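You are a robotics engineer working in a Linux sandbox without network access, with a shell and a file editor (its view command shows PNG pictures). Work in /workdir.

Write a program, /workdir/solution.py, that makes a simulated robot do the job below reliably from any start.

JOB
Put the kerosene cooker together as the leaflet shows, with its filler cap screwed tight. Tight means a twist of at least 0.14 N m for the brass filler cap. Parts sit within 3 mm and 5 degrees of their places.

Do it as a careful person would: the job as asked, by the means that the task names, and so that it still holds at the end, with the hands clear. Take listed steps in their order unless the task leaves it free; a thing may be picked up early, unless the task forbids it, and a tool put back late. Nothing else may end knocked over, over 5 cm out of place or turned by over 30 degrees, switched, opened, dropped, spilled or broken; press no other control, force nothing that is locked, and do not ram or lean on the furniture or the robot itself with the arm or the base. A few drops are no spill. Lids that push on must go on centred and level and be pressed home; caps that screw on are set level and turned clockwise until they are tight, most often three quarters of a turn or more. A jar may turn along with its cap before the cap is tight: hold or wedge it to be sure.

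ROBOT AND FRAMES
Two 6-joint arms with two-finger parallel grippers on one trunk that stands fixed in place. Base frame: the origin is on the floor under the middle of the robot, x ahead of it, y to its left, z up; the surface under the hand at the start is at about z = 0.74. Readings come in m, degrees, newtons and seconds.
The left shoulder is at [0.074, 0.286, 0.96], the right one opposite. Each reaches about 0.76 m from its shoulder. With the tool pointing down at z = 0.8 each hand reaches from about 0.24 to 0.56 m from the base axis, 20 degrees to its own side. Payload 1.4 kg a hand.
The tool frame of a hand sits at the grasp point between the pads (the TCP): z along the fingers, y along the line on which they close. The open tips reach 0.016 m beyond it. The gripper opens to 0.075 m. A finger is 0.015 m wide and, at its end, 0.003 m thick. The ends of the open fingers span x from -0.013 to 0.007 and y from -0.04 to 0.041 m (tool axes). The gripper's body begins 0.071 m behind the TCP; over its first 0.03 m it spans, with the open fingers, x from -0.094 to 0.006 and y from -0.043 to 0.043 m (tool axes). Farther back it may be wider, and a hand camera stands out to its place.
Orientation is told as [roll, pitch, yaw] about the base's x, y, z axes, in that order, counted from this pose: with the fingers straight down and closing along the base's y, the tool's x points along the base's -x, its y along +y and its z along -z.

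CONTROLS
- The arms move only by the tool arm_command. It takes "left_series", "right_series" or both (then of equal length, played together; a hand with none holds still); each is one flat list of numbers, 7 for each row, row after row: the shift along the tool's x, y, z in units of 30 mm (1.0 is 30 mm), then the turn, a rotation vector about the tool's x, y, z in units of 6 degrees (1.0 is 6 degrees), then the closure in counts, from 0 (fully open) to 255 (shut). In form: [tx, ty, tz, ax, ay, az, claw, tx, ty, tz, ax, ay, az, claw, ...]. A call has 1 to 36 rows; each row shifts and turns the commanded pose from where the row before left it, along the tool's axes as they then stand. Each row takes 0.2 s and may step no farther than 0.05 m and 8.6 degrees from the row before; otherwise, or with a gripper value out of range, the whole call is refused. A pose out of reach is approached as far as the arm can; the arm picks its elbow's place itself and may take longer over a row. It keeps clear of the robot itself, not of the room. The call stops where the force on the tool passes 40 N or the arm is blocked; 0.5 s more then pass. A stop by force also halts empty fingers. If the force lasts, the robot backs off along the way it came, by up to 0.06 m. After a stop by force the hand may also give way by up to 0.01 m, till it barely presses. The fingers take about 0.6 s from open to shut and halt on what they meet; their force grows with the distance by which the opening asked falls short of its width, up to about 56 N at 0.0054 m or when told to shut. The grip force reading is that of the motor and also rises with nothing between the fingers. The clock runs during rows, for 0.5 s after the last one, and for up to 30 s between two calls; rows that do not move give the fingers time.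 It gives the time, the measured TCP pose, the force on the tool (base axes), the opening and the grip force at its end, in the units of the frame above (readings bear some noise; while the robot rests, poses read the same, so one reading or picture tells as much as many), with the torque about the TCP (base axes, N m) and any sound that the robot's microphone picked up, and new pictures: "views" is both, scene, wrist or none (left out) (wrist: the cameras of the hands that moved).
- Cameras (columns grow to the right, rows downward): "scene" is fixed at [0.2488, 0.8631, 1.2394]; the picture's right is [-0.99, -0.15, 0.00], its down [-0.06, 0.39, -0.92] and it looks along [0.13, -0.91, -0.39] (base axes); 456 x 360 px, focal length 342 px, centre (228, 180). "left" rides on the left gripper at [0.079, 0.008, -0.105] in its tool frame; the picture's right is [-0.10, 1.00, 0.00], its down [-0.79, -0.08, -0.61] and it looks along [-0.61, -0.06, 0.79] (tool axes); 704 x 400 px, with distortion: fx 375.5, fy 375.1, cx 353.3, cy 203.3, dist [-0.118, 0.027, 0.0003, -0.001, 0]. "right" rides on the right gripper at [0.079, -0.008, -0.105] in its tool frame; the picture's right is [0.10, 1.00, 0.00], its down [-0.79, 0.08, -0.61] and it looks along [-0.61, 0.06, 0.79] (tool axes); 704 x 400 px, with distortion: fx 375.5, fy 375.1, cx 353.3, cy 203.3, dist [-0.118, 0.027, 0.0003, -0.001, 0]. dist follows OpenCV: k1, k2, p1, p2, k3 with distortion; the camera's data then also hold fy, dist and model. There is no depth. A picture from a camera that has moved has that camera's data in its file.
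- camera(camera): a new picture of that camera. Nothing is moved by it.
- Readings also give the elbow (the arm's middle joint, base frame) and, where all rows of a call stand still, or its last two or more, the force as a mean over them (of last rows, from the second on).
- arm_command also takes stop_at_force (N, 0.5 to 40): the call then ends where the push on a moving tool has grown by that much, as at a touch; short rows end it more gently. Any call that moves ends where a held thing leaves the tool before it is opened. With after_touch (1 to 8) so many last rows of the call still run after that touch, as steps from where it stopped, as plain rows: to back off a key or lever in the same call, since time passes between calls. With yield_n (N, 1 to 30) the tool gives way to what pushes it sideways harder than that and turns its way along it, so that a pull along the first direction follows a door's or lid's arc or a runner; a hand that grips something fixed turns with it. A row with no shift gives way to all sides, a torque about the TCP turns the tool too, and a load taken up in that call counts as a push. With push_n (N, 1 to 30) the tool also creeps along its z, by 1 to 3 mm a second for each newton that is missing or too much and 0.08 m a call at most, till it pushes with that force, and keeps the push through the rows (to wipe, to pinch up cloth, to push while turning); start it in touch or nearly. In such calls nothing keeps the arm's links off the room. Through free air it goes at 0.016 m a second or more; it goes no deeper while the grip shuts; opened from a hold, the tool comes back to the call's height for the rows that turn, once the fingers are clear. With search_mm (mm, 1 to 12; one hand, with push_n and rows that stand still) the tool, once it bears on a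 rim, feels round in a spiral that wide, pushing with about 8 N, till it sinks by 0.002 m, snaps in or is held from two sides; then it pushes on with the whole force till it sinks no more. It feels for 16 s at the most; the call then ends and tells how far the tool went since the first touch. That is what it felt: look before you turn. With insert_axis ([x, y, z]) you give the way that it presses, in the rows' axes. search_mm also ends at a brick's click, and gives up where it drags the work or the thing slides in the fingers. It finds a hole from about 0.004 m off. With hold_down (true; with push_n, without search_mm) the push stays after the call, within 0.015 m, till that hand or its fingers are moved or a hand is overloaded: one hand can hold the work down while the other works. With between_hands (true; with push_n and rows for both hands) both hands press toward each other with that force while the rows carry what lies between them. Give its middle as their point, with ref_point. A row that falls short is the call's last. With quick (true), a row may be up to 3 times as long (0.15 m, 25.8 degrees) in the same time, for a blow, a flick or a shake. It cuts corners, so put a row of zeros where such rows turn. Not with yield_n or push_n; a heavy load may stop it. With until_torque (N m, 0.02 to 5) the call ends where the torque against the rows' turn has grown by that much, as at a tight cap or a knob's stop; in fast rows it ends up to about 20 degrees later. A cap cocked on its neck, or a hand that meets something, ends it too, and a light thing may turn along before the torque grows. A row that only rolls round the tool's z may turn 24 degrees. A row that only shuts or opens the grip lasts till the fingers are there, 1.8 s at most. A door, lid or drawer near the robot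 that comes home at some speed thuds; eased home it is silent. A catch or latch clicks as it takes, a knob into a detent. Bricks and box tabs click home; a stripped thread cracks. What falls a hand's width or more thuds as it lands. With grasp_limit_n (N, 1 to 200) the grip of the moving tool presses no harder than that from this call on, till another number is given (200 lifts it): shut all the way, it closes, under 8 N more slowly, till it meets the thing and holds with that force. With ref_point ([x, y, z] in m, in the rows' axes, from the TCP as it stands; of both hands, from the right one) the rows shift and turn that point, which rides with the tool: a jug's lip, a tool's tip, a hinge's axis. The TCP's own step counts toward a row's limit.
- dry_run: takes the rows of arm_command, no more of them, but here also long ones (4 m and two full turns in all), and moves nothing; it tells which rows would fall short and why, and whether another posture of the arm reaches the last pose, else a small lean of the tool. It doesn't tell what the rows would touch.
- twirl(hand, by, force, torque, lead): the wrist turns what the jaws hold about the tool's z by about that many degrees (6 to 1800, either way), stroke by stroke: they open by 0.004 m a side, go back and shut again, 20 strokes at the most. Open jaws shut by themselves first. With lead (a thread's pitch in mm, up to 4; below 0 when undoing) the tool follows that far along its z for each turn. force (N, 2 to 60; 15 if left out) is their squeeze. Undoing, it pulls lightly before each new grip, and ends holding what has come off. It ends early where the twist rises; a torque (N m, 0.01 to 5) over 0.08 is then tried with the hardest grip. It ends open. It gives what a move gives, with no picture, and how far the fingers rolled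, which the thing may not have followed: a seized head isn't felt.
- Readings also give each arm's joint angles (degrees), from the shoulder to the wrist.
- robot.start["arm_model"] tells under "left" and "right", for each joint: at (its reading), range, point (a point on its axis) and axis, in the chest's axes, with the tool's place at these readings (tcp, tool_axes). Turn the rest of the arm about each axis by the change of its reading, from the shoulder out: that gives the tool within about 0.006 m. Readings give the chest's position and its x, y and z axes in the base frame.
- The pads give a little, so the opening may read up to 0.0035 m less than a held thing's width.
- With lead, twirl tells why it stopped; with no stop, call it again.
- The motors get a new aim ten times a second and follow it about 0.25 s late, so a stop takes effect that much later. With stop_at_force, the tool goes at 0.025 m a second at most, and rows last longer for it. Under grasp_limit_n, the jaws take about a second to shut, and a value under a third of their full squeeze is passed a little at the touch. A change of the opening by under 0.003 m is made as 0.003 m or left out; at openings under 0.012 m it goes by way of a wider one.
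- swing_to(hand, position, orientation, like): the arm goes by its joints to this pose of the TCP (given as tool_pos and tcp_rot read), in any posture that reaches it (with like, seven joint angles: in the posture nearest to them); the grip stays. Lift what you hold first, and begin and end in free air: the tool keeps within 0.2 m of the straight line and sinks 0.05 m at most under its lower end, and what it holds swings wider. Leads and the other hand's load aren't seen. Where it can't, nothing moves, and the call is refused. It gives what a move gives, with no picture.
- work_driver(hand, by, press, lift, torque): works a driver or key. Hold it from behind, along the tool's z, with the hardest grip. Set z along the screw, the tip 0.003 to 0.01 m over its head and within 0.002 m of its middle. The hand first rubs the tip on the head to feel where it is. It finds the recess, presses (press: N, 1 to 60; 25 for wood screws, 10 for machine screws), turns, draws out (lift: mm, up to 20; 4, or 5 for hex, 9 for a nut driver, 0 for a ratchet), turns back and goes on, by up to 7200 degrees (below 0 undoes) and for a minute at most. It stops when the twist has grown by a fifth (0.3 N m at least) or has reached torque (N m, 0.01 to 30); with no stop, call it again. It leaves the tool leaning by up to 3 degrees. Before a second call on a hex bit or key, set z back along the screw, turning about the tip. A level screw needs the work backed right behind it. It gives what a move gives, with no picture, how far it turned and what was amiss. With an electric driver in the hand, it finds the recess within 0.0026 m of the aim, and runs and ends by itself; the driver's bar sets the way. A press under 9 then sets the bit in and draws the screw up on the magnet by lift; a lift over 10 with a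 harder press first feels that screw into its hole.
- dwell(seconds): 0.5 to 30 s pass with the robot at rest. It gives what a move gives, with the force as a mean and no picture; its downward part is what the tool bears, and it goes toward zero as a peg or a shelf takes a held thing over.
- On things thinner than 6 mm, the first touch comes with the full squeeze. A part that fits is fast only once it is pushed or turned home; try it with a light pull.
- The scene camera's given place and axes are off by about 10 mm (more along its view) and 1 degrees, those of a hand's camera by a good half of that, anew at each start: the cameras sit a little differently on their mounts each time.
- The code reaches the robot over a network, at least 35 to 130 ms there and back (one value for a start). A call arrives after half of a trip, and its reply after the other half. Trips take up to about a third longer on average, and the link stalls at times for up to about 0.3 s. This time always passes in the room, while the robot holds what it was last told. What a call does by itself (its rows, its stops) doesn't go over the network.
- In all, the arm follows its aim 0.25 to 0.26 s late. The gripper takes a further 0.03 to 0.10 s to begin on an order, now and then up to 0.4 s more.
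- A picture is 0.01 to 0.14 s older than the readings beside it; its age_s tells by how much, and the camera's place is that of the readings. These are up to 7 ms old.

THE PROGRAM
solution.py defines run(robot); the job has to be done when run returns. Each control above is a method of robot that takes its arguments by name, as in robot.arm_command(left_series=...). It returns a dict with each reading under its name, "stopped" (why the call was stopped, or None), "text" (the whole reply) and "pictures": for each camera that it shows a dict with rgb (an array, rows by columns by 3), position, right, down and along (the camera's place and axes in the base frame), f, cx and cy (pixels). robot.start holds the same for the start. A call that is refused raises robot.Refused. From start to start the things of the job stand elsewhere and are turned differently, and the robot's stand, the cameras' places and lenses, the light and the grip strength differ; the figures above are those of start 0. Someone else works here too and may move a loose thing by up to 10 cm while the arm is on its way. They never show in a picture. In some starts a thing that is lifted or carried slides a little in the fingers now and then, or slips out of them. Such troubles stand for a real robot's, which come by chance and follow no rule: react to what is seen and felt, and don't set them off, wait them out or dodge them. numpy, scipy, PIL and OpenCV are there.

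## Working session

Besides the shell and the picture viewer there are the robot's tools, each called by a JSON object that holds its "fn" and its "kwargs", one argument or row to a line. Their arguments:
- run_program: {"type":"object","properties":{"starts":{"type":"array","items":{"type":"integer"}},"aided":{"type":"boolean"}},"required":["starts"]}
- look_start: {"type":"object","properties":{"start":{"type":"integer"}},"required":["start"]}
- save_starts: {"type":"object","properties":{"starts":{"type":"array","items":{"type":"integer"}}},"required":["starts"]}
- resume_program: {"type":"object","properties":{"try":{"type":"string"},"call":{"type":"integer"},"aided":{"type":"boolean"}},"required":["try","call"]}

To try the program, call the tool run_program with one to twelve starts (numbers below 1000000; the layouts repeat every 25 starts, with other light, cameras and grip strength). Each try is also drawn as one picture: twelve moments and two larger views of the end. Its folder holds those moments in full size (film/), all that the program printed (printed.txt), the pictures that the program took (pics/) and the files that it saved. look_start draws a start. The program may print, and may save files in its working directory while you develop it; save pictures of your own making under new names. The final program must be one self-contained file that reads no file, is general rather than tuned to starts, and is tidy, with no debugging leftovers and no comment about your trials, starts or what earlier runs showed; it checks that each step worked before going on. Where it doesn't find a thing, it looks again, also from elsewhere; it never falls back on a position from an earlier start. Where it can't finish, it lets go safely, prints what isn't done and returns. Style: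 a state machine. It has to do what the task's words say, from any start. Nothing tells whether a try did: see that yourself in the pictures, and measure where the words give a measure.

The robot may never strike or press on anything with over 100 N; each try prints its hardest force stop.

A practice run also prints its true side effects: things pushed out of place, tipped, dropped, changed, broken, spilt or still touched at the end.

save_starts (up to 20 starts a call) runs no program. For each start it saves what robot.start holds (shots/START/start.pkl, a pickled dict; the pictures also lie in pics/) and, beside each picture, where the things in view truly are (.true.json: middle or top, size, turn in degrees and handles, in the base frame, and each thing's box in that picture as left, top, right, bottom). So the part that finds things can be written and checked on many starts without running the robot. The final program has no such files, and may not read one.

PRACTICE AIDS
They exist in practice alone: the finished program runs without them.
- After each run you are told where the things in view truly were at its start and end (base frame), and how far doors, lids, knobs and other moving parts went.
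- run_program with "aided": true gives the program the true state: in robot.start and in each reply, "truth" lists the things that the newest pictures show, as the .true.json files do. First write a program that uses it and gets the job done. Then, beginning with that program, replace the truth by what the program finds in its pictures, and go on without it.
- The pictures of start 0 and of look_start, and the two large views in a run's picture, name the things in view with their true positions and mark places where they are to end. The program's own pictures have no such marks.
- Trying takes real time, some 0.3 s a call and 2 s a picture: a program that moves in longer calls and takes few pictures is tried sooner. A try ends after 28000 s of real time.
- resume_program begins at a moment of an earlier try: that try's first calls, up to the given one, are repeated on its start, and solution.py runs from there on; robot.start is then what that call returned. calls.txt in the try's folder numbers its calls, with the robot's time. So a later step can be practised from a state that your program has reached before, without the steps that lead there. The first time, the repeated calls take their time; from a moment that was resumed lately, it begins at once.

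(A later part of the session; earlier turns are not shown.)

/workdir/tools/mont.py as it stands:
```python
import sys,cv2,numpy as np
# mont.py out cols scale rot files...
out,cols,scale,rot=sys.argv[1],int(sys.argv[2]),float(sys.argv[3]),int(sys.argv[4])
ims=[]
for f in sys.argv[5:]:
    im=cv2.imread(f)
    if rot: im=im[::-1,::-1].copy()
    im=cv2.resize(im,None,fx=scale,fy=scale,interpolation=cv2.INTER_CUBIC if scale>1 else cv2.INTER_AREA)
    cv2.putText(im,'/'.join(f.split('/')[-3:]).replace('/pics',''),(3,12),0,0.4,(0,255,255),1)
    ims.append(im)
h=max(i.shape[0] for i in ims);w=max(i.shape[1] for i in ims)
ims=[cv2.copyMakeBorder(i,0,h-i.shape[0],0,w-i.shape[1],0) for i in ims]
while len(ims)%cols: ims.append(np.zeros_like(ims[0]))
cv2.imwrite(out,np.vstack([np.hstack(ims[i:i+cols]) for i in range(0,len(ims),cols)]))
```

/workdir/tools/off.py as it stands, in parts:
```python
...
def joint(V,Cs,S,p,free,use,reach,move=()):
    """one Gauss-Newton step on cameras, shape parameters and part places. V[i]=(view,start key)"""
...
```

```bash
cd /workdir; export OMP_NUM_THREADS=1; grep -o "'text': '[^']*'" runs/007_start0/printed.txt | cut -c1-600; python3 -c "
import pickle,numpy as np
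np.set_printoptions(precision=2,suppress=True,linewidth=200)
L=pickle.load(open('runs/007_start0/log.pkl','rb'))
for i,(s,c,r,f,t) in enumerate(L):
    if s=='right' or i-47>=32: print(s[0],'%.1f'%c[3],c-r,f)
"
```

```text
'text': 'every row is in reach'
'text': 'every row is in reach'
r 0.3 [ 0.34  0.41  0.36 -0.17  0.61  0.52] [1.3, -1.6, 0.8]
r 0.6 [0.21 0.56 0.03 0.01 0.38 0.34] [-0.4, -0.6, 0.2]
r 0.9 [ 0.25  0.75 -0.29  0.35  0.57  0.4 ] [0.4, -1.0, 0.0]
r 1.2 [ 0.3   0.48 -0.49  0.32  0.51  0.39] [-1.6, 0.3, -0.6]
r 1.5 [ 0.18  0.65 -0.83  0.59  0.39  0.21] [-1.9, 0.1, 0.6]
r 1.8 [ 0.16  0.44 -0.86  0.83  0.44  0.4 ] [-1.9, -0.2, -0.9]
r 2.1 [ 0.03  0.62 -1.    0.79  0.23  0.22] [-1.9, -1.0, -1.0]
r 2.4 [ 0.04  0.51 -0.83  0.82  0.18  0.16] [1.0, -0.4, 0.1]
r 2.1 [-0.2   0.21 -0.5   0.49 -0.13 -0.17] [-0.4, -0.3, -0.6]
r 1.8 [-0.37 -0.11 -0.18  0.19 -0.42 -0.45] [-0.8, -0.4, -1.5]
r 1.5 [-0.21 -0.4   0.17 -0.17 -0.06 -0.14] [1.1, 0.4, -0.4]
r 1.2 [-0.33 -0.71  0.49 -0.47 -0.43 -0.37] [0.8, 0.1, -0.5]
r 0.9 [-0.46 -0.64  0.48 -0.33 -0.54 -0.69] [2.2, 0.3, 0.3]
r 0.6 [-0.42 -0.83  0.7  -0.66 -0.65 -0.77] [1.4, 0.5, 0.4]
r 0.3 [-0.53 -0.85  0.6  -0.54 -0.63 -0.81] [1.4, 0.8, 0.2]
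r 0.0 [-0.36 -0.89  0.83 -0.83 -0.4  -0.59] [1.2, -0.1, 1.0]
r -0.3 [-0.43 -0.65  0.49 -0.74 -0.63 -0.32] [2.6, 0.7, 0.4]
r -0.6 [-0.34 -0.66  0.41 -0.55 -0.62 -0.63] [1.3, -0.1, 0.5]
r -0.9 [-0.36 -0.76  0.73 -0.78 -0.45 -0.59] [1.6, 1.5, -1.0]
r -1.2 [-0.41 -0.54  0.44 -0.72 -0.71 -0.4 ] [1.7, 1.1, 0.7]
r -1.5 [-0.41 -0.73  0.57 -0.69 -0.42 -0.34] [3.1, 1.7, -0.6]
r -1.8 [-0.34 -0.69  0.46 -0.63 -0.38 -0.59] [1.9, -0.1, 0.5]
r -2.1 [-0.47 -0.98  0.83 -0.82 -0.62 -0.38] [2.1, 1.2, 0.1]
r -2.4 [-0.32 -0.68  0.54 -0.46 -0.62 -0.39] [2.6, 1.6, 0.8]
r -2.1 [-0.22 -0.35  0.15 -0.08 -0.41 -0.27] [1.7, 0.0, 0.4]
r -1.8 [-0.01 -0.07 -0.2   0.09 -0.11  0.05] [0.6, -0.2, 0.1]
r -1.5 [ 0.21  0.13 -0.4   0.28  0.19  0.37] [-1.3, -0.5, -0.4]
r -1.2 [ 0.37  0.36 -0.63  0.4   0.43  0.19] [-0.9, -0.1, -1.2]
r -0.9 [ 0.19  0.46 -0.74  0.42  0.34  0.33] [-2.5, 0.2, -0.6]
r -0.6 [ 0.25  0.59 -0.9   0.77  0.58  0.51] [-0.8, -0.1, -0.8]
r -0.3 [ 0.16  0.53 -0.87  0.81  0.35  0.37] [-2.6, -1.5, 0.5]
r 0.0 [ 0.03  0.29 -0.38  0.19  0.1   0.21] [-2.2, -0.5, -0.8]
r 4.0 [ 0.26  0.32 -0.64  0.42  0.44  0.56] [-1.5, -0.1, 0.0]
r 0.0 [-0.58 -0.94  0.89 -0.73 -0.74 -0.7 ] [1.8, 0.2, -0.1]
r -4.0 [-0.42 -1.03  1.   -0.94 -0.54 -0.53] [0.7, 1.2, 0.0]
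r 0.0 [ 0.34  0.55 -0.62  0.15  0.29  0.4 ] [-2.8, -1.8, -0.9]
r 4.0 [ 0.55  0.7  -0.89  0.59  0.56  0.64] [-3.5, -1.0, -1.2]
r 0.0 [-0.14 -0.76  0.33 -0.27 -0.16 -0.3 ] [1.8, 0.7, 0.1]
r -4.0 [-0.39 -0.5   0.28 -0.55 -0.56 -0.43] [1.8, 0.3, 0.5]
r 0.0 [ 0.17  0.58 -0.68  0.39  0.27  0.33] [-0.1, -1.6, -0.1]
r 4.0 [ 0.11  0.22 -0.39  0.26  0.25  0.33] [-2.4, -1.0, -1.1]
r 0.0 [-0.35 -0.77  0.61 -0.63 -0.41 -0.4 ] [1.4, 1.2, -0.1]
r -4.0 [-0.34 -0.91  0.58 -0.45 -0.33 -0.55] [1.8, 0.1, -0.1]
r 0.0 [ 0.27  0.46 -0.62  0.45  0.25  0.51] [-3.9, -2.0, -2.3]
r 2.0 [ 0.35  0.24 -0.29  0.16  0.44  0.6 ] [-3.7, -0.6, -1.6]
r 0.0 [-0.25 -0.01 -0.22 -0.06 -0.17 -0.14] [0.0, 0.0, -0.5]
r 2.0 [ 0.11  0.45 -0.61  0.48  0.14  0.38] [0.3, -1.0, -0.5]
r 0.0 [-0.28 -0.04 -0.12  0.07 -0.18 -0.16] [-0.4, 0.2, -0.6]
r 2.0 [ 0.16  0.81 -1.03  0.54  0.26  0.42] [-1.9, -0.9, -0.5]
r 0.0 [-0.08 -0.05 -0.01 -0.03 -0.04 -0.07] [0.4, -0.1, -0.1]
l -0.6 [ 0.34  0.25 -0.67  0.46  0.38  0.32] [-1.9, -0.6, 0.3]
l -0.3 [ 0.48  0.29 -0.19  0.15  0.61  0.48] [-3.0, -0.1, -0.4]
l 0.0 [ 0.36  0.7  -0.67  0.54  0.59  0.31] [0.6, -1.0, 0.4]
l 4.0 [ 0.33  0.82 -0.76  0.77  0.4   0.48] [-4.9, 1.9, -1.7]
l 0.0 [-0.29 -0.92  0.3  -0.15 -0.68 -0.52] [3.0, 0.0, 0.7]
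l -4.0 [-0.25 -0.87 -0.09 -0.21 -0.75 -0.66] [0.9, 0.9, -0.5]
l 0.0 [ 0.44  0.88 -0.97  0.67  0.52  0.39] [0.0, -0.8, 0.0]
l 4.0 [ 0.22  0.86 -0.88  0.76  0.52  0.29] [-5.4, 0.6, -1.8]
l 0.0 [-0.26 -0.81  0.53 -0.9  -0.47 -0.21] [1.0, -0.1, -0.1]
l -4.0 [-0.4  -1.38  0.96 -1.05 -0.77 -0.25] [2.9, -1.0, 0.5]
l 0.0 [ 0.22  0.36  0.08 -0.06  0.4   0.37] [-3.0, 0.4, -1.7]
l 4.0 [ 0.33  0.64 -0.39  0.19  0.6   0.47] [-5.5, 0.8, -1.4]
l 0.0 [-0.25 -0.62 -0.41  0.26 -0.63 -0.39] [3.1, -0.5, 1.4]
l -4.0 [-0.24 -1.24  0.65 -0.7  -0.52 -0.39] [3.7, -0.4, 0.5]
l 0.0 [ 0.14  0.6  -0.54  0.52  0.31  0.56] [-3.1, 1.6, -0.8]
l 2.0 [ 0.24  0.66 -0.49  0.37  0.38  0.33] [-4.2, 1.1, -2.4]
l 0.0 [-0.16 -0.01  0.11 -0.3   0.02 -0.14] [-2.2, 0.1, -0.7]
l 2.0 [ 0.27  0.61 -0.38  0.31  0.67  0.54] [-1.1, 0.1, -0.4]
l 0.0 [-0.12 -0.05 -0.66  0.22 -0.08 -0.1 ] [0.1, -0.1, 0.5]
l 2.0 [ 0.2   0.98 -0.96  0.63  0.27  0.29] [-3.2, 1.1, -0.8]
l 0.0 [-0.1  -0.07  0.36 -0.39 -0.11 -0.  ] [0.5, -1.0, -1.6]
```

```bash
cd /workdir; export OMP_NUM_THREADS=1; python3 -c "
import json,pickle,numpy as np
for s in range(20):
    T={}
    for c in['scene','left','right']:
        for t in json.load(open(f'shots/{s}/pics/000_{c}.true.json'))['things']: T[t['name'],tuple(t['centre'])]=t
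    g=lambda k:[t for t in T.values() if k in t['name']]
    d=pickle.load(open(f'shots/{s}/start.pkl','rb'))
    b=g('board')[0];l=g('leaflet')
    print(s,len(T),'board',b['centre'][:2],b['yaw'],'leaf',[(x['centre'],x['size'],x['yaw'],x['tilt']) for x in l],'L',d['left_tool_pos'],'R',d['right_tool_pos'],[t['name'] for t in T.values() if not any(k in t['name'] for k in('tank','burner','sleeve','jacket','leg','support','cap','board','leaflet'))])
print(d['chest position'],d['chest axes'])
"; python3 tools/mont.py v/b.png 4 0.8 0 shots/{1,2,3,4,5,6,7,8,9,10,11,12}/pics/000_scene.png
```

```text
0 12 board [0.4, -0.08] -90.0 leaf [] L [0.2694, 0.038, 0.9939] R [0.2104, -0.5125, 0.9911] []
1 12 board [0.446, 0.024] -90.0 leaf [] L [0.2821, 0.4296, 0.99] R [0.287, -0.1712, 0.9916] []Traceback (most recent call last):
  File "<string>", line 9, in <module>
    b=g('board')[0];l=g('leaflet')
      ~~~~~~~~~~^^^
IndexError: list index out of range
```

View /workdir/v/b.png

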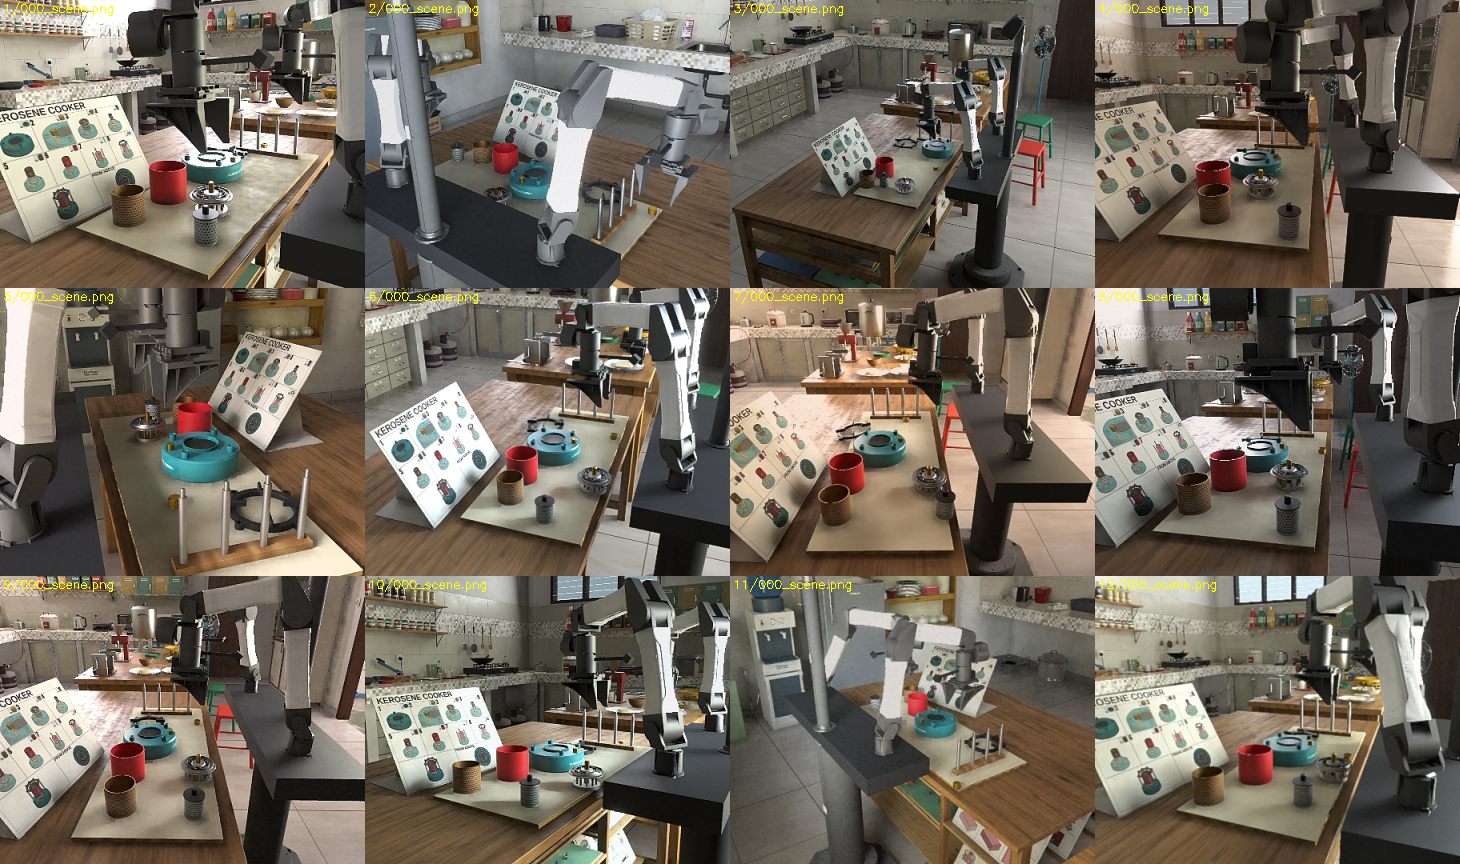

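```bash
mkdir -p /workdir/src; cd /workdir/src; cat > a_geometry.py <<'E'
"""Assembles the kerosene cooker with two arms and their hand cameras.

Models of the parts are matched to the edges in each picture. One Kalman filter keeps the poses
of the parts together with the errors of the arms and of the camera mounts. Grasps, viewpoints
and paths are chosen against that model, and a state machine runs and checks the steps.
Lengths are in metres and angles in radians, except in the tables of sizes (mm, degrees).
"""
import itertools

import cv2
import numpy as np
from scipy.spatial.transform import Rotation

MM = 1e-3
DEG = np.pi / 180
UP = np.array([0.0, 0.0, 1.0])
SIDES = ("left", "right")


class Trouble(Exception):
    """A step did not work out; the message says how."""


# ---------------------------------------------------------------- geometry

def length(v):
    return np.linalg.norm(v, axis=-1)


def unit(v):
    return v / np.maximum(length(v), 1e-12)[..., None]


def skew(v):
    return np.array([[0, -v[2], v[1]], [v[2], 0, -v[0]], [-v[1], v[0], 0]])


def turn(axis, angle):
    """Rotation about a unit axis; an array of angles gives a stack."""
    k, angle = skew(axis), np.asarray(angle, float)[..., None, None]
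    return np.eye(3) + np.sin(angle) * k + (1 - np.cos(angle)) * (k @ k)


def rotation(vector):
    return turn(unit(np.asarray(vector, float)), length(vector))


def pose(rot=np.eye(3), at=(0, 0, 0)):
    rot, at = np.asarray(rot), np.asarray(at)
    out = np.zeros(np.broadcast_shapes(rot.shape[:-2], at.shape[:-1]) + (4, 4))
    out[..., :3, :3], out[..., :3, 3], out[..., 3, 3] = rot, at, 1
    return out


def shift(x=0.0, y=0.0, z=0.0):
    return pose(at=(x, y, z))


def spin(angle):
    return pose(turn(UP, angle))


def inverse(frame):
    rot = np.swapaxes(frame[..., :3, :3], -1, -2)
    return pose(rot, -(rot @ frame[..., :3, 3:])[..., 0])


def carry(frame, points):
    """Points (or one point) of a frame, told in its parent."""
    points = np.asarray(points, float)
    at = frame[..., :3, 3] if points.ndim == 1 else frame[..., None, :3, 3]
    return points @ np.swapaxes(frame[..., :3, :3], -1, -2) + at


def nudge(twist):
    """The pose for a shift and a rotation vector."""
    return pose(rotation(twist[3:]), twist[:3])


def twist_of(frame):
    return np.r_[frame[:3, 3], Rotation.from_matrix(frame[:3, :3]).as_rotvec()]


def adjoint(frame):
    """Takes a twist from a frame to its parent."""
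    rot = frame[:3, :3]
    return np.block([[rot, skew(frame[:3, 3]) @ rot], [np.zeros((3, 3)), rot]])


def angle_between(a, b):
    return np.arctan2(length(np.cross(a, b)), np.sum(a * b, axis=-1))


def swing(a, b):
    """The least rotation that takes direction a to direction b."""
    return turn(unit(np.cross(a, b)), angle_between(a, b))


def spread(x, y, z, roll, pitch, yaw):
    """Standard deviations of a pose from mm and degrees."""
    return np.array([x * MM, y * MM, z * MM, roll * DEG, pitch * DEG, yaw * DEG])


# ---------------------------------------------------------------- the robot's build

DOWN = np.diag([-1.0, 1.0, -1.0])
SHOULDER = {"left": np.array([0.06, 0.3, 0.96]), "right": np.array([0.06, -0.3, 0.96])}
JOINT_AXES = np.array([(0, 0, 1), (0, 1, 0), (0, 1, 0), (0, 1, 0), (-1, 0, 0), (0, 0, -1)], float)
JOINT_POINTS = np.array([(0, 0, 0), (20, 0, 0), (20, 0, 264), (265, 0, 324), (265, 0, 250),
                         (265, 0, 250)]) * MM
JOINT_ZERO = np.array([0, 0, 90, 90, 90, 0]) * DEG
JOINT_LOW = np.array([-110, -60, 28, -85, 6, -115]) * DEG
JOINT_HIGH = np.array([110, 115, 170, 85, 174, 115]) * DEG
WRIST_TO_TCP = np.array([44, 0, 166.3]) * MM
CAMERA_AT = np.array([79, 0, -105]) * MM
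OPEN = 75 * MM


def chain(side, q):
    """Tool pose, joint places and joint axes for joint angles, or for a stack of them."""
    rot = np.broadcast_to(np.eye(3), q.shape[:-1] + (3, 3))
    origin, places, axes = SHOULDER[side], [], []
    for j, (axis, point) in enumerate(zip(JOINT_AXES, JOINT_POINTS)):
        places.append(origin + rot @ point)
        axes.append(rot @ axis)
        rot = rot @ turn(axis, q[..., j] - JOINT_ZERO[j])
        origin = places[-1] - rot @ point
    rot = rot @ DOWN
    return pose(rot, places[-1] + rot @ WRIST_TO_TCP), np.stack(places, -2), np.stack(axes, -2)


def solve_joints(side, tool):
    """Joint angles for tool poses; NaN where the arm is too short."""
    wrist = carry(tool, -WRIST_TO_TCP) - SHOULDER[side]
    heading = np.arctan2(wrist[..., 1], wrist[..., 0])
    rot = turn(UP, -heading) @ tool[..., :3, :3]
    pitch = np.arctan2(rot[..., 0, 2], -rot[..., 2, 2])
    out = length(wrist[..., :2]) - 0.02 - 0.074 * np.sin(pitch)
    high = wrist[..., 2] + 0.074 * np.cos(pitch)
    upper, fore, span = 0.264, np.hypot(0.245, 0.06), np.hypot(out, high)
    span = np.where((span < upper + fore) & (span > 0.05), span, np.nan)
    lift = np.arctan2(out, high) - np.arccos((upper**2 + span**2 - fore**2) / (2 * upper * span))
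    bend = np.arccos((span**2 - upper**2 - fore**2) / (2 * upper * fore)) + np.arctan2(0.06, 0.245)
    ahead = np.cos(pitch)[..., None] * rot[..., 0, :] + np.sin(pitch)[..., None] * rot[..., 2, :]
    return np.stack([heading, lift, bend, np.pi - pitch - lift - bend,
                     np.arccos(np.clip(rot[..., 1, 2], -1, 1)),
                     np.arctan2(ahead[..., 1], -ahead[..., 0])], -1)


def jacobian(side, q):
    """Twists of the tool about the base's origin, one column for each joint."""
    _, places, axes = chain(side, q)
    return np.c_[np.cross(places, axes), axes].T


def levers(side, q):
    """Lever of the hand's weight about each joint."""
    tool, places, axes = chain(side, q)
    weight = carry(tool, (-0.04, 0, -0.13))[..., None, :]
    return np.sum(np.cross(weight - places, -UP) * axes, -1)


def leaning(heading, pitch, roll=0.0):
    """Tool orientation: fingers down, leant forward by pitch toward a heading."""
    return turn(UP, heading) @ turn((1, 0, 0), roll) @ turn((0, -1, 0), pitch) @ DOWN


def corners(x, y, z):
    return np.array(list(itertools.product(x, y, z)), float)


# A finger in the tool frame, with y counted outward from its pad.
FINGER_PIECES = [np.array(piece, float) * MM for piece in (
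    [(6, -1, 16.5), (6, 2.7, 16.5), (2, -1, 17), (-8, -1, 13.5), (-8, 2.5, 13.5), (6, 7.6, -12),
     (6, 0.5, -12), (-30, 7.6, -12), (-30, 0.5, -12)],
    [(6, 7.6, -12), (6, 0.5, -12), (-30, 7.6, -12), (-30, 0.5, -12), (7, 21, -45), (7, 24, -62),
     (6, 2, -62), (-49, 1, -30), (-49, 15, -30), (-60, 2, -62), (-60, 24, -62)],
    [(-49, 1, -30), (-49, 15, -30), (-85, 2, -49), (-85, 22, -49), (-94, 2, -66), (-94, 24, -66),
     (-60, 2, -62), (-60, 24, -62)])]
FINGER_EDGES = np.array([[(5.9, 2.6, 16.5), (6.1, 7.6, -12.1)],
                         [(6.1, 7.6, -12.1), (7.1, 20.4, -45.4)],
                         [(5.9, -0.7, 13.4), (6.2, 2.8, -47.7)],
                         [(-7.6, -0.2, 13.4), (-36.9, 1.0, -20.9)],
                         [(5.9, -0.7, 13.4), (-7.6, -0.2, 13.4)]]) * MM
PALM = corners((-94, 8), (-55, 55), (-95, -56)) * MM


def on_finger(points, sign, width):
    return (points + (0, width / 2, 0)) * (1, sign, 1)


def finger_balls():
    """Balls (x, y, z, radius) that fill one finger."""
    balls = []
    for z in (14, 10, 5, 0, -6, -13, -21, -30, -40, -52):
        half = np.interp(-z, (-16, 12, 45, 62), (1.4, 3.8, 10.5, 12))
        back = np.interp(-z, (-16, -13, 30, 49, 55), (-2, -8, -49, -85, -94))
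        count = int((6 - back) / (half + 4)) + 2
        balls += [(x, half, z, half) for x in np.linspace(back + half, 6.5 - half, count)]
    return np.array(balls) * MM


FINGER_BALLS = finger_balls()
HAND_BALLS = np.array(
    [(x, y, -80, 20) for x in (-78, -55, -32, -10) for y in (-36, -12, 12, 36)]
    + [(-44, 0, z, 36) for z in (-115, -145, -175)]
    + [(85, 0, -113, 33), (55, 0, -125, 12), (30, 0, -130, 12), (5, 0, -135, 12)]) * MM


def hand_balls(width):
    fingers = [np.c_[on_finger(FINGER_BALLS[:, :3], sign, width), FINGER_BALLS[:, 3]]
               for sign in (1, -1)]
    return np.vstack(fingers + [HAND_BALLS])


def link_balls(places):
    """Balls along the upper arm, the forearm and the wrist."""
    centres = [places[..., j, :] + t * (places[..., j + 1, :] - places[..., j, :])
               for j, count in ((1, 4), (2, 6), (3, 2)) for t in np.arange(1, count + 1) / count]
    centres = np.stack(centres, -2)
    return np.concatenate([centres, np.full(centres.shape[:-1] + (1,), 0.045)], -1)


E
cat > b_shapes.py <<'E'
# ---------------------------------------------------------------- shapes of the parts

BOX_SIGNS = corners((-1, 1), (-1, 1), (-1, 1))


class Shape:
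    """A part made of lathed profiles and boxes, standing on its origin with z as its axis.

    lathes: (x, y, [(radius, z), ...]), each profile counter-clockwise.
    boxes: (x, y, heading, length, width, bottom, top).
    bulk: tubes (x, y, inner radius, outer radius, bottom, top) that hold the lathes, for collisions.
    """

    def __init__(self, lathes=(), boxes=(), bulk=()):
        self.lathes = [(np.array([x, y, 0]) * MM, np.array(line) * MM) for x, y, line in lathes]
        self.boxes = [(pose(turn(UP, heading * DEG), np.array([x, y, (low + high) / 2]) * MM),
                       np.array([long, wide, high - low]) * MM / 2)
                      for x, y, heading, long, wide, low, high in boxes]
        self.bulk = np.array(bulk, float).reshape(-1, 6) * MM
        self.balls = self._balls()
        low, high = self.balls[:, :3].min(0), self.balls[:, :3].max(0)
        self.middle = (low + high) / 2
        self.reach = (length(self.balls[:, :3] - self.middle) + self.balls[:, 3]).max()
        self.height = max([top for *_, top in self.bulk] + [f[2, 3] + h[2] for f, h in self.boxes])

    def _balls(self):
        balls = []
        for x, y, _, radius, low, high in self.bulk:
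            size = min(radius, (high - low) / 2, 7 * MM if radius < 10 * MM else 3 * MM)
            around = np.linspace(0, 2 * np.pi, int(2 * np.pi * (radius - size) / 0.013) + 2)[1:]
            for z in np.linspace(low + size, high - size, int((high - low) / 0.014) + 2):
                balls += [(x + (radius - size) * np.cos(a), y + (radius - size) * np.sin(a), z, size)
                          for a in around]
        for frame, half in self.boxes:
            balls += [(*point, 0) for point in carry(frame, BOX_SIGNS * half)]
        return np.array(balls)

    def distance(self, points):
        """Signed distance of points from the part's bulk."""
        gaps = [np.stack([abs(np.hypot(points[..., 0] - x, points[..., 1] - y) - mid) - (outer - mid),
                          abs(points[..., 2] - (low + high) / 2) - (high - low) / 2], -1)
                for x, y, inner, outer, low, high in self.bulk
                for mid in [(inner + outer) / 2 if inner else 0]]
        gaps += [abs(carry(inverse(frame), points)) - half for frame, half in self.boxes]
        return np.min([length(np.maximum(gap, 0)) + np.minimum(gap.max(-1), 0) for gap in gaps], 0)

    def edges(self, eye, step):
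        """Points and directions along the rims, creases and contours that face an eye."""
        found = [piece for at, line in self.lathes for piece in lathe_edges(at, line, eye, step)]
        found += [piece for frame, half in self.boxes for piece in box_edges(frame, half, eye, step)]
        return np.vstack([p for p, _ in found]), unit(np.vstack([t for _, t in found]))

    def hides(self, points, eye):
        """Whether the part lies between each point and an eye."""
        far, way = length(eye - points), unit(eye - points)
        hit = np.zeros(len(points), bool)
        for at, line in self.lathes:
            hit |= lathe_hit(line, points - at, way, far)
        for frame, half in self.boxes:
            local, along = carry(inverse(frame), points), way @ frame[:3, :3] + 1e-12
            a, b = (-half - local) / along, (half - local) / along
            hit |= (np.maximum(np.minimum(a, b).max(1), MM)
                    < np.minimum(np.maximum(a, b).min(1), far))
        return hit


def lathe_edges(at, line, eye, step):
    eye = eye - at
    bearing, run = np.arctan2(eye[1], eye[0]), np.diff(line, axis=0)
    normal = unit(np.c_[run[:, 1], -run[:, 0]])
    sway = normal[:, 0] * np.hypot(eye[0], eye[1])
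    limit = normal[:, 0] * line[:-1, 0] - normal[:, 1] * (eye[2] - line[:-1, 1])
    for i, (radius, z) in enumerate(line):
        if radius < 0.1 * MM:
            continue
        count = max(12, int(2 * np.pi * radius / step))
        around = (np.arange(count) + 0.5) * 2 * np.pi / count
        faces = [max(i - 1, 0), min(i, len(run) - 1)]
        front = sway[faces, None] * np.cos(around) > limit[faces, None]
        convex = np.linalg.det(run[faces]) > -1e-12
        around = bearing + around[front.any(0) if convex else front.all(0)]
        cos, sin, zero = np.cos(around), np.sin(around), np.zeros(len(around))
        yield at + np.c_[radius * cos, radius * sin, zero + z], np.c_[-sin, cos, zero]
    for i in np.nonzero((normal[:, 0] > 0.1) & (abs(limit) < sway))[0]:
        count = int(length(run[i]) / step + 0.5)
        radius, z = (line[i] + (np.arange(count)[:, None] + 0.5) / max(count, 1) * run[i]).T
        for around in bearing + np.array([-1, 1]) * np.arccos(limit[i] / sway[i]):
            cos, sin = np.cos(around), np.sin(around)
            yield (at + np.c_[radius * cos, radius * sin, z],
                   np.tile([run[i, 0] * cos, run[i, 0] * sin, run[i, 1]], (count, 1)))


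def box_edges(frame, half, eye, step):
    eye = carry(inverse(frame), eye)
    for signs, axis in itertools.product(BOX_SIGNS, range(3)):
        if signs[axis] < 0 and np.delete(signs * eye > half, axis).any():
            count = int(2 * half[axis] / step + 0.5)
            points = np.tile(signs * half, (count, 1))
            points[:, axis] += (np.arange(count) + 0.5) / max(count, 1) * 2 * half[axis]
            yield carry(frame, points), np.tile(frame[:3, axis], (count, 1))


def lathe_hit(line, points, way, far):
    """Whether rays meet a lathed profile, between a millimetre from their start and their end."""
    rise = np.where(abs(way[:, 2]) < 1e-6, 1e-6, way[:, 2])
    a = np.sum(way[:, :2] ** 2, 1) + 1e-12
    b, c = np.sum(points[:, :2] * way[:, :2], 1), np.sum(points[:, :2] ** 2, 1)
    ends = (np.array([[line[:, 1].min() - 1e-5], [line[:, 1].max() + 1e-5]]) - points[:, 2]) / rise
    first, last = np.maximum(ends.min(0), MM), np.minimum(ends.max(0), far)
    t = np.clip(-b / a, first, last)
    near = (first < last) & ((a * t + 2 * b) * t + c < line[:, 0].max() ** 2)
    hit = np.zeros(len(points), bool)
    if near.any():
        a, b, c, rise = a[near], b[near], c[near], rise[near]
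        radius, (widen, climb) = line[:-1, :1], np.diff(line, axis=0).T[:, :, None]
        u, v = (line[:-1, 1:] - points[near, 2]) / rise, (climb + 1e-7) / rise
        qa, qb = a * v * v - widen**2 + 1e-20, (a * u + b) * v - radius * widen
        root = qb * qb - qa * ((a * u + 2 * b) * u + c - radius**2)
        for sign in (-1, 1):
            along = (-qb + sign * np.sqrt(np.maximum(root, 0))) / qa
            t = u + v * along
            hit[near] |= ((root > 0) & (along > 0) & (along < 1) & (t > MM) & (t < far[near])).any(0)
    return hit


def ring(inner, outer, low, high):
    return [(inner, low), (outer, low), (outer, high), (inner, high), (inner, low)]


def tube(inner, outer, height):
    return Shape([(0, 0, ring(inner, outer, 0, height))], bulk=[(0, 0, inner, outer, 0, height)])


def circle(radius, first):
    """Four places round an axis, with their bearings."""
    return [(radius * np.cos(a * DEG), radius * np.sin(a * DEG), a) for a in first + np.arange(4) * 90]


SOCKETS = circle(78, 45)
NECK = (0, -76)
KNOB = [(6.7, 76), (4.7, 78), (0, 78)]
SHAPES = {
    "board": Shape(boxes=[(0, 0, 0, 860, 340, -12, 0), (345.5, 0, 90, 241, 32, 0, 16)]),
    "tank": Shape(
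        [(0, 0, [(0, 0), (90, 0), (95, 5), (95, 51), (91, 55), (42.9, 55), (42.9, 64.5), (40.6, 62),
                 (40.6, 55), (0, 55)]),
         (*NECK, [(9.3, 55), (9.3, 69.8), (0, 69.8)])]
        + [(x, y, [(8.4, 55), (8.4, 71.3), (6.2, 71.3), (4, 69), (4, 55)]) for x, y, _ in SOCKETS],
        bulk=[(0, 0, 0, 95, 0, 55), (0, 0, 40.6, 43, 55, 64.5), (*NECK, 0, 9.3, 55, 70)]
        + [(x, y, 0, 8.4, 55, 71.3) for x, y, _ in SOCKETS]),
    "cap": Shape([(0, 0, [(0, 0), (13.5, 0), (13.5, 18.5), (0, 18.5)])], bulk=[(0, 0, 0, 13.5, 0, 19)]),
    "burner": Shape(
        [(0, 0, [(0, 0), (39.6, 0), (39.6, 11), (0, 11)]),
         (0, 0, [(0, 41.4), (52.4, 41.4), (52.4, 42.3), (43.9, 42.3), (43.9, 50.9), (42.6, 50.9),
                 (42.6, 42.3), (32.6, 42.3), (32.6, 50.9), (31.3, 50.9), (31.3, 42.3), (20.6, 42.3),
                 (20.6, 48.8), (17.6, 52.2), (6.7, 52.2)] + KNOB)],
        bulk=[(0, 0, 0, 39.6, 0, 40), (0, 0, 0, 52.4, 39, 43), (0, 0, 0, 44, 43, 52),
              (0, 0, 0, 6.7, 52, 78)]),
    "inner sleeve": Shape(
        [(0, 0, [(0, 0), (23.8, 0), (23.8, 58.3), (27.4, 58.3), (27.4, 60), (6.7, 60)] + KNOB)],
        bulk=[(0, 0, 0, 24, 0, 56), (0, 0, 0, 27.4, 56, 60), (0, 0, 0, 6.7, 60, 78)]),
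    "outer sleeve": tube(36.2, 38, 74),
    "jacket": tube(47.4, 49.4, 90),
    "leg": Shape([(0, 0, [(0, 0), (2.5, 0), (4, 1.5), (4, 13), (6.3, 13), (6.3, 134), (4, 134),
                          (4, 145.5), (2.5, 147), (0, 147)])], bulk=[(0, 0, 0, 6.3, 0, 147)]),
    "support": Shape(
        [(0, 0, ring(59.6, 71.8, 0, 12))] + [(x, y, ring(4.2, 9.1, 0, 12)) for x, y, _ in SOCKETS],
        [(x, y, a, 38.7, 4.6, 12.5, 25.5) for x, y, a in circle(56.2, 0)],
        bulk=[(0, 0, 59.6, 71.8, 0, 12)] + [(x, y, 0, 9.1, 0, 12) for x, y, _ in SOCKETS]),
}


E
cat > c_vision.py <<'E'
# ---------------------------------------------------------------- pictures

DIRECTIONS = 12


def camera_pose(picture):
    axes = np.array([picture["right"], picture["down"], picture["along"]], float).T
    return pose(Rotation.from_matrix(axes).as_matrix(), picture["position"])


class Lens:
    def __init__(self, picture):
        self.focal = np.array([picture["f"], picture.get("fy", picture["f"])])
        self.centre = np.array([picture["cx"], picture["cy"]])
        self.distortion = np.array(picture.get("dist", np.zeros(5)), float)
        self.size = np.array(picture["rgb"].shape[1::-1])

    def project(self, points):
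        depth = np.maximum(points[..., 2], MM)
        x, y = points[..., 0] / depth, points[..., 1] / depth
        k1, k2, p1, p2, k3 = self.distortion
        r = np.minimum(x * x + y * y, 4)
        gain = 1 + r * (k1 + r * (k2 + r * k3))
        bent = [x * gain + 2 * p1 * x * y + p2 * (r + 2 * x * x),
                y * gain + 2 * p2 * x * y + p1 * (r + 2 * y * y)]
        return np.stack(bent, -1) * self.focal + self.centre

    def rays(self, pixels):
        matrix = np.array([[self.focal[0], 0, self.centre[0]], [0, self.focal[1], self.centre[1]],
                           [0, 0, 1]])
        flat = cv2.undistortPointsIter(np.asarray(pixels, float).reshape(-1, 1, 2), matrix,
                                       self.distortion, None, None, (3, 20, 1e-8)).reshape(-1, 2)
        return np.c_[flat, np.ones(len(flat))]


class Sight:
    """What a camera can see past the robot's own hands and arms."""

    def __init__(self, lens):
        self.lens = lens
        self.depth = np.full(lens.size[::-1], 9, np.float32)

    def cover(self, pieces, rim):
        """Marks convex pieces, given by points in the camera's frame, with a rim in pixels."""
        for points in sorted(pieces, key=lambda piece: -piece[:, 2].min()):
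            if points[:, 2].max() > 0.02:
                points = np.maximum(points, (-9, -9, 0.012))
                hull = cv2.convexHull(np.round(self.lens.project(points)).astype(np.int32))
                cv2.fillConvexPoly(self.depth, hull, points[:, 2].min())
                cv2.polylines(self.depth, [hull], True, points[:, 2].min(), 2 * rim + 1)

    def place(self, pixels, border=3):
        """Rows and columns of pixels, and whether they lie in the picture."""
        inside = ((pixels >= border) & (pixels < self.lens.size - border - 1)).all(-1)
        spot = np.where(inside[..., None], pixels + 0.5, 0).astype(int)
        return spot[..., 1], spot[..., 0], inside

    def shows(self, points, border=3):
        row, column, inside = self.place(self.lens.project(points), border)
        return inside & (points[..., 2] > 0.03) & (points[..., 2] < self.depth[row, column])


class Outline:
    """Samples along a thing's visible edges, in the thing's own frame."""

    def __init__(self, points, tangents):
        self.points, self.tangents = points, tangents

    def __len__(self):
        return len(self.points)

    def pick(self, which):
        return Outline(self.points[which], self.tangents[which])

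    def thinned(self, count):
        return self.pick(np.linspace(0, len(self) - 1, min(count, len(self))).astype(int))

    def drawn(self, lens, frame):
        pixels = lens.project(carry(frame, self.points))
        return pixels, unit(lens.project(carry(frame, self.points + 1e-4 * self.tangents)) - pixels)


class View(Sight):
    """One picture, and the search for a model's edges in it."""

    def __init__(self, picture, side, joints):
        super().__init__(Lens(picture))
        self.side, self.joints = side, joints
        self.colour = cv2.GaussianBlur(picture["rgb"].astype(np.float32), (0, 0), 0.6)
        self.maps = {}

    def sample(self, image, pixels):
        pixels = pixels.astype(np.float32)
        return cv2.remap(image, pixels[..., 0], pixels[..., 1], cv2.INTER_LINEAR,
                         borderMode=cv2.BORDER_REPLICATE)

    def outline(self, shape, frame, others=(), spacing=4):
        """The edges of a shape at a pose in the camera's frame, less what is hidden."""
        eye = inverse(frame)[:3, 3]
        step = max(spacing * length(eye - shape.middle) / self.lens.focal[0], MM)
        edges = Outline(*shape.edges(eye, step))
        edges = edges.pick(self.shows(carry(frame, edges.points)))
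        for other, place in [(shape, frame), *others]:
            back = inverse(place)
            edges = edges.pick(~other.hides(carry(back @ frame, edges.points), back[:3, 3]))
        return edges

    def match(self, edges, frame, reach):
        """For each sample the nearest clear edge across it: its plane, distance and weight."""
        pixels, along = edges.drawn(self.lens, frame)
        across = np.c_[-along[:, 1], along[:, 0]]
        steps = np.arange(-2 * reach - 2, 2 * reach + 3) / 2
        line = pixels[:, None] + steps[:, None] * across[:, None]
        colour = sum(self.sample(self.colour, line + k * along[:, None]) for k in (-1.5, 0, 1.5)) / 3
        slope = length(colour[:, 2:] - colour[:, :-2])
        before, here, after = slope[:, :-2], slope[:, 1:-1], slope[:, 2:]
        row, column, inside = self.place(line[:, 2:-2])
        free = inside & (self.depth[row, column] > carry(frame, edges.points)[:, 2:])
        contrast = here / (colour[:, 2:-2].mean(2) + 25) * ((here > before) & (here >= after) & free)
        steps = steps[2:-2]
        liked = np.minimum(contrast, 0.35) * np.exp(-0.5 * (steps / (0.6 * reach)) ** 2)
        best = np.arange(len(edges)), liked.argmax(1)
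        bend = np.minimum(before[best] - 2 * here[best] + after[best], -1e-6)
        away = steps[best[1]] + np.clip(0.25 * (before[best] - after[best]) / bend, -0.25, 0.25)
        found = pixels + away[:, None] * across
        planes = np.cross(self.lens.rays(found), self.lens.rays(found + along))
        planes *= self.lens.focal[0] / length(planes[:, :2])[:, None]
        return planes, away, np.clip((contrast[best] - 0.025) / 0.1, 0, 1)

    def edge_map(self, blur):
        """For each direction, how much an edge that runs that way stands out near each pixel."""
        if blur not in self.maps:
            scale = 32 * (cv2.GaussianBlur(self.colour.mean(2), (0, 0), 3) + 25)[..., None]
            dx, dy = (cv2.Scharr(self.colour, -1, *way) / scale for way in ((1, 0), (0, 1)))
            xx, xy, yy = (dx * dx).sum(2), (dx * dy).sum(2), (dy * dy).sum(2)
            slope = np.sqrt((xx + yy) / 2 + np.hypot((xx - yy) / 2, xy))
            bearing = np.arctan2(2 * xy, xx - yy) / 2
            grid = np.dstack(np.meshgrid(*map(np.arange, self.lens.size)))
            step = np.dstack([np.cos(bearing), np.sin(bearing)])
            crest = (slope >= self.sample(slope, grid + step)) & (slope > self.sample(slope, grid - step))
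            free = self.depth > 0.15
            crest = crest * free * np.clip((slope - 0.02) / 0.06, 0, 1)
            layers = []
            for k in range(DIRECTIONS):
                layer = crest * np.maximum(np.cos(2 * (bearing - k * np.pi / DIRECTIONS)), 0) ** 4
                layer = np.minimum(cv2.GaussianBlur(layer, (0, 0), blur) * blur * 2.5, 1)
                layers.append((layer - cv2.blur(layer, (31, 31))) * free)
            self.maps[blur] = np.array(layers, np.float16)
        return self.maps[blur]

    def support(self, pixels, along, blur):
        """How well the picture's edges bear out samples at these pixels (about 0 to 1 each)."""
        layer = np.round(np.arctan2(along[..., 0], -along[..., 1]) / np.pi * DIRECTIONS).astype(int)
        row, column, inside = self.place(pixels)
        return self.edge_map(blur)[layer % DIRECTIONS, row, column].astype(np.float32) * inside


def misfit(planes, points, frame):
    """Distances in pixels of points from their matched edges, and their slopes for a nudge."""
    seen = carry(frame, points)
    error = np.sum(planes * seen, 1) / seen[:, 2]
    slope = (planes - error[:, None] * UP) / seen[:, 2:] @ frame[:3, :3]
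    return error, np.c_[slope, np.cross(points, slope)]


E
```

```text
(no output)
```

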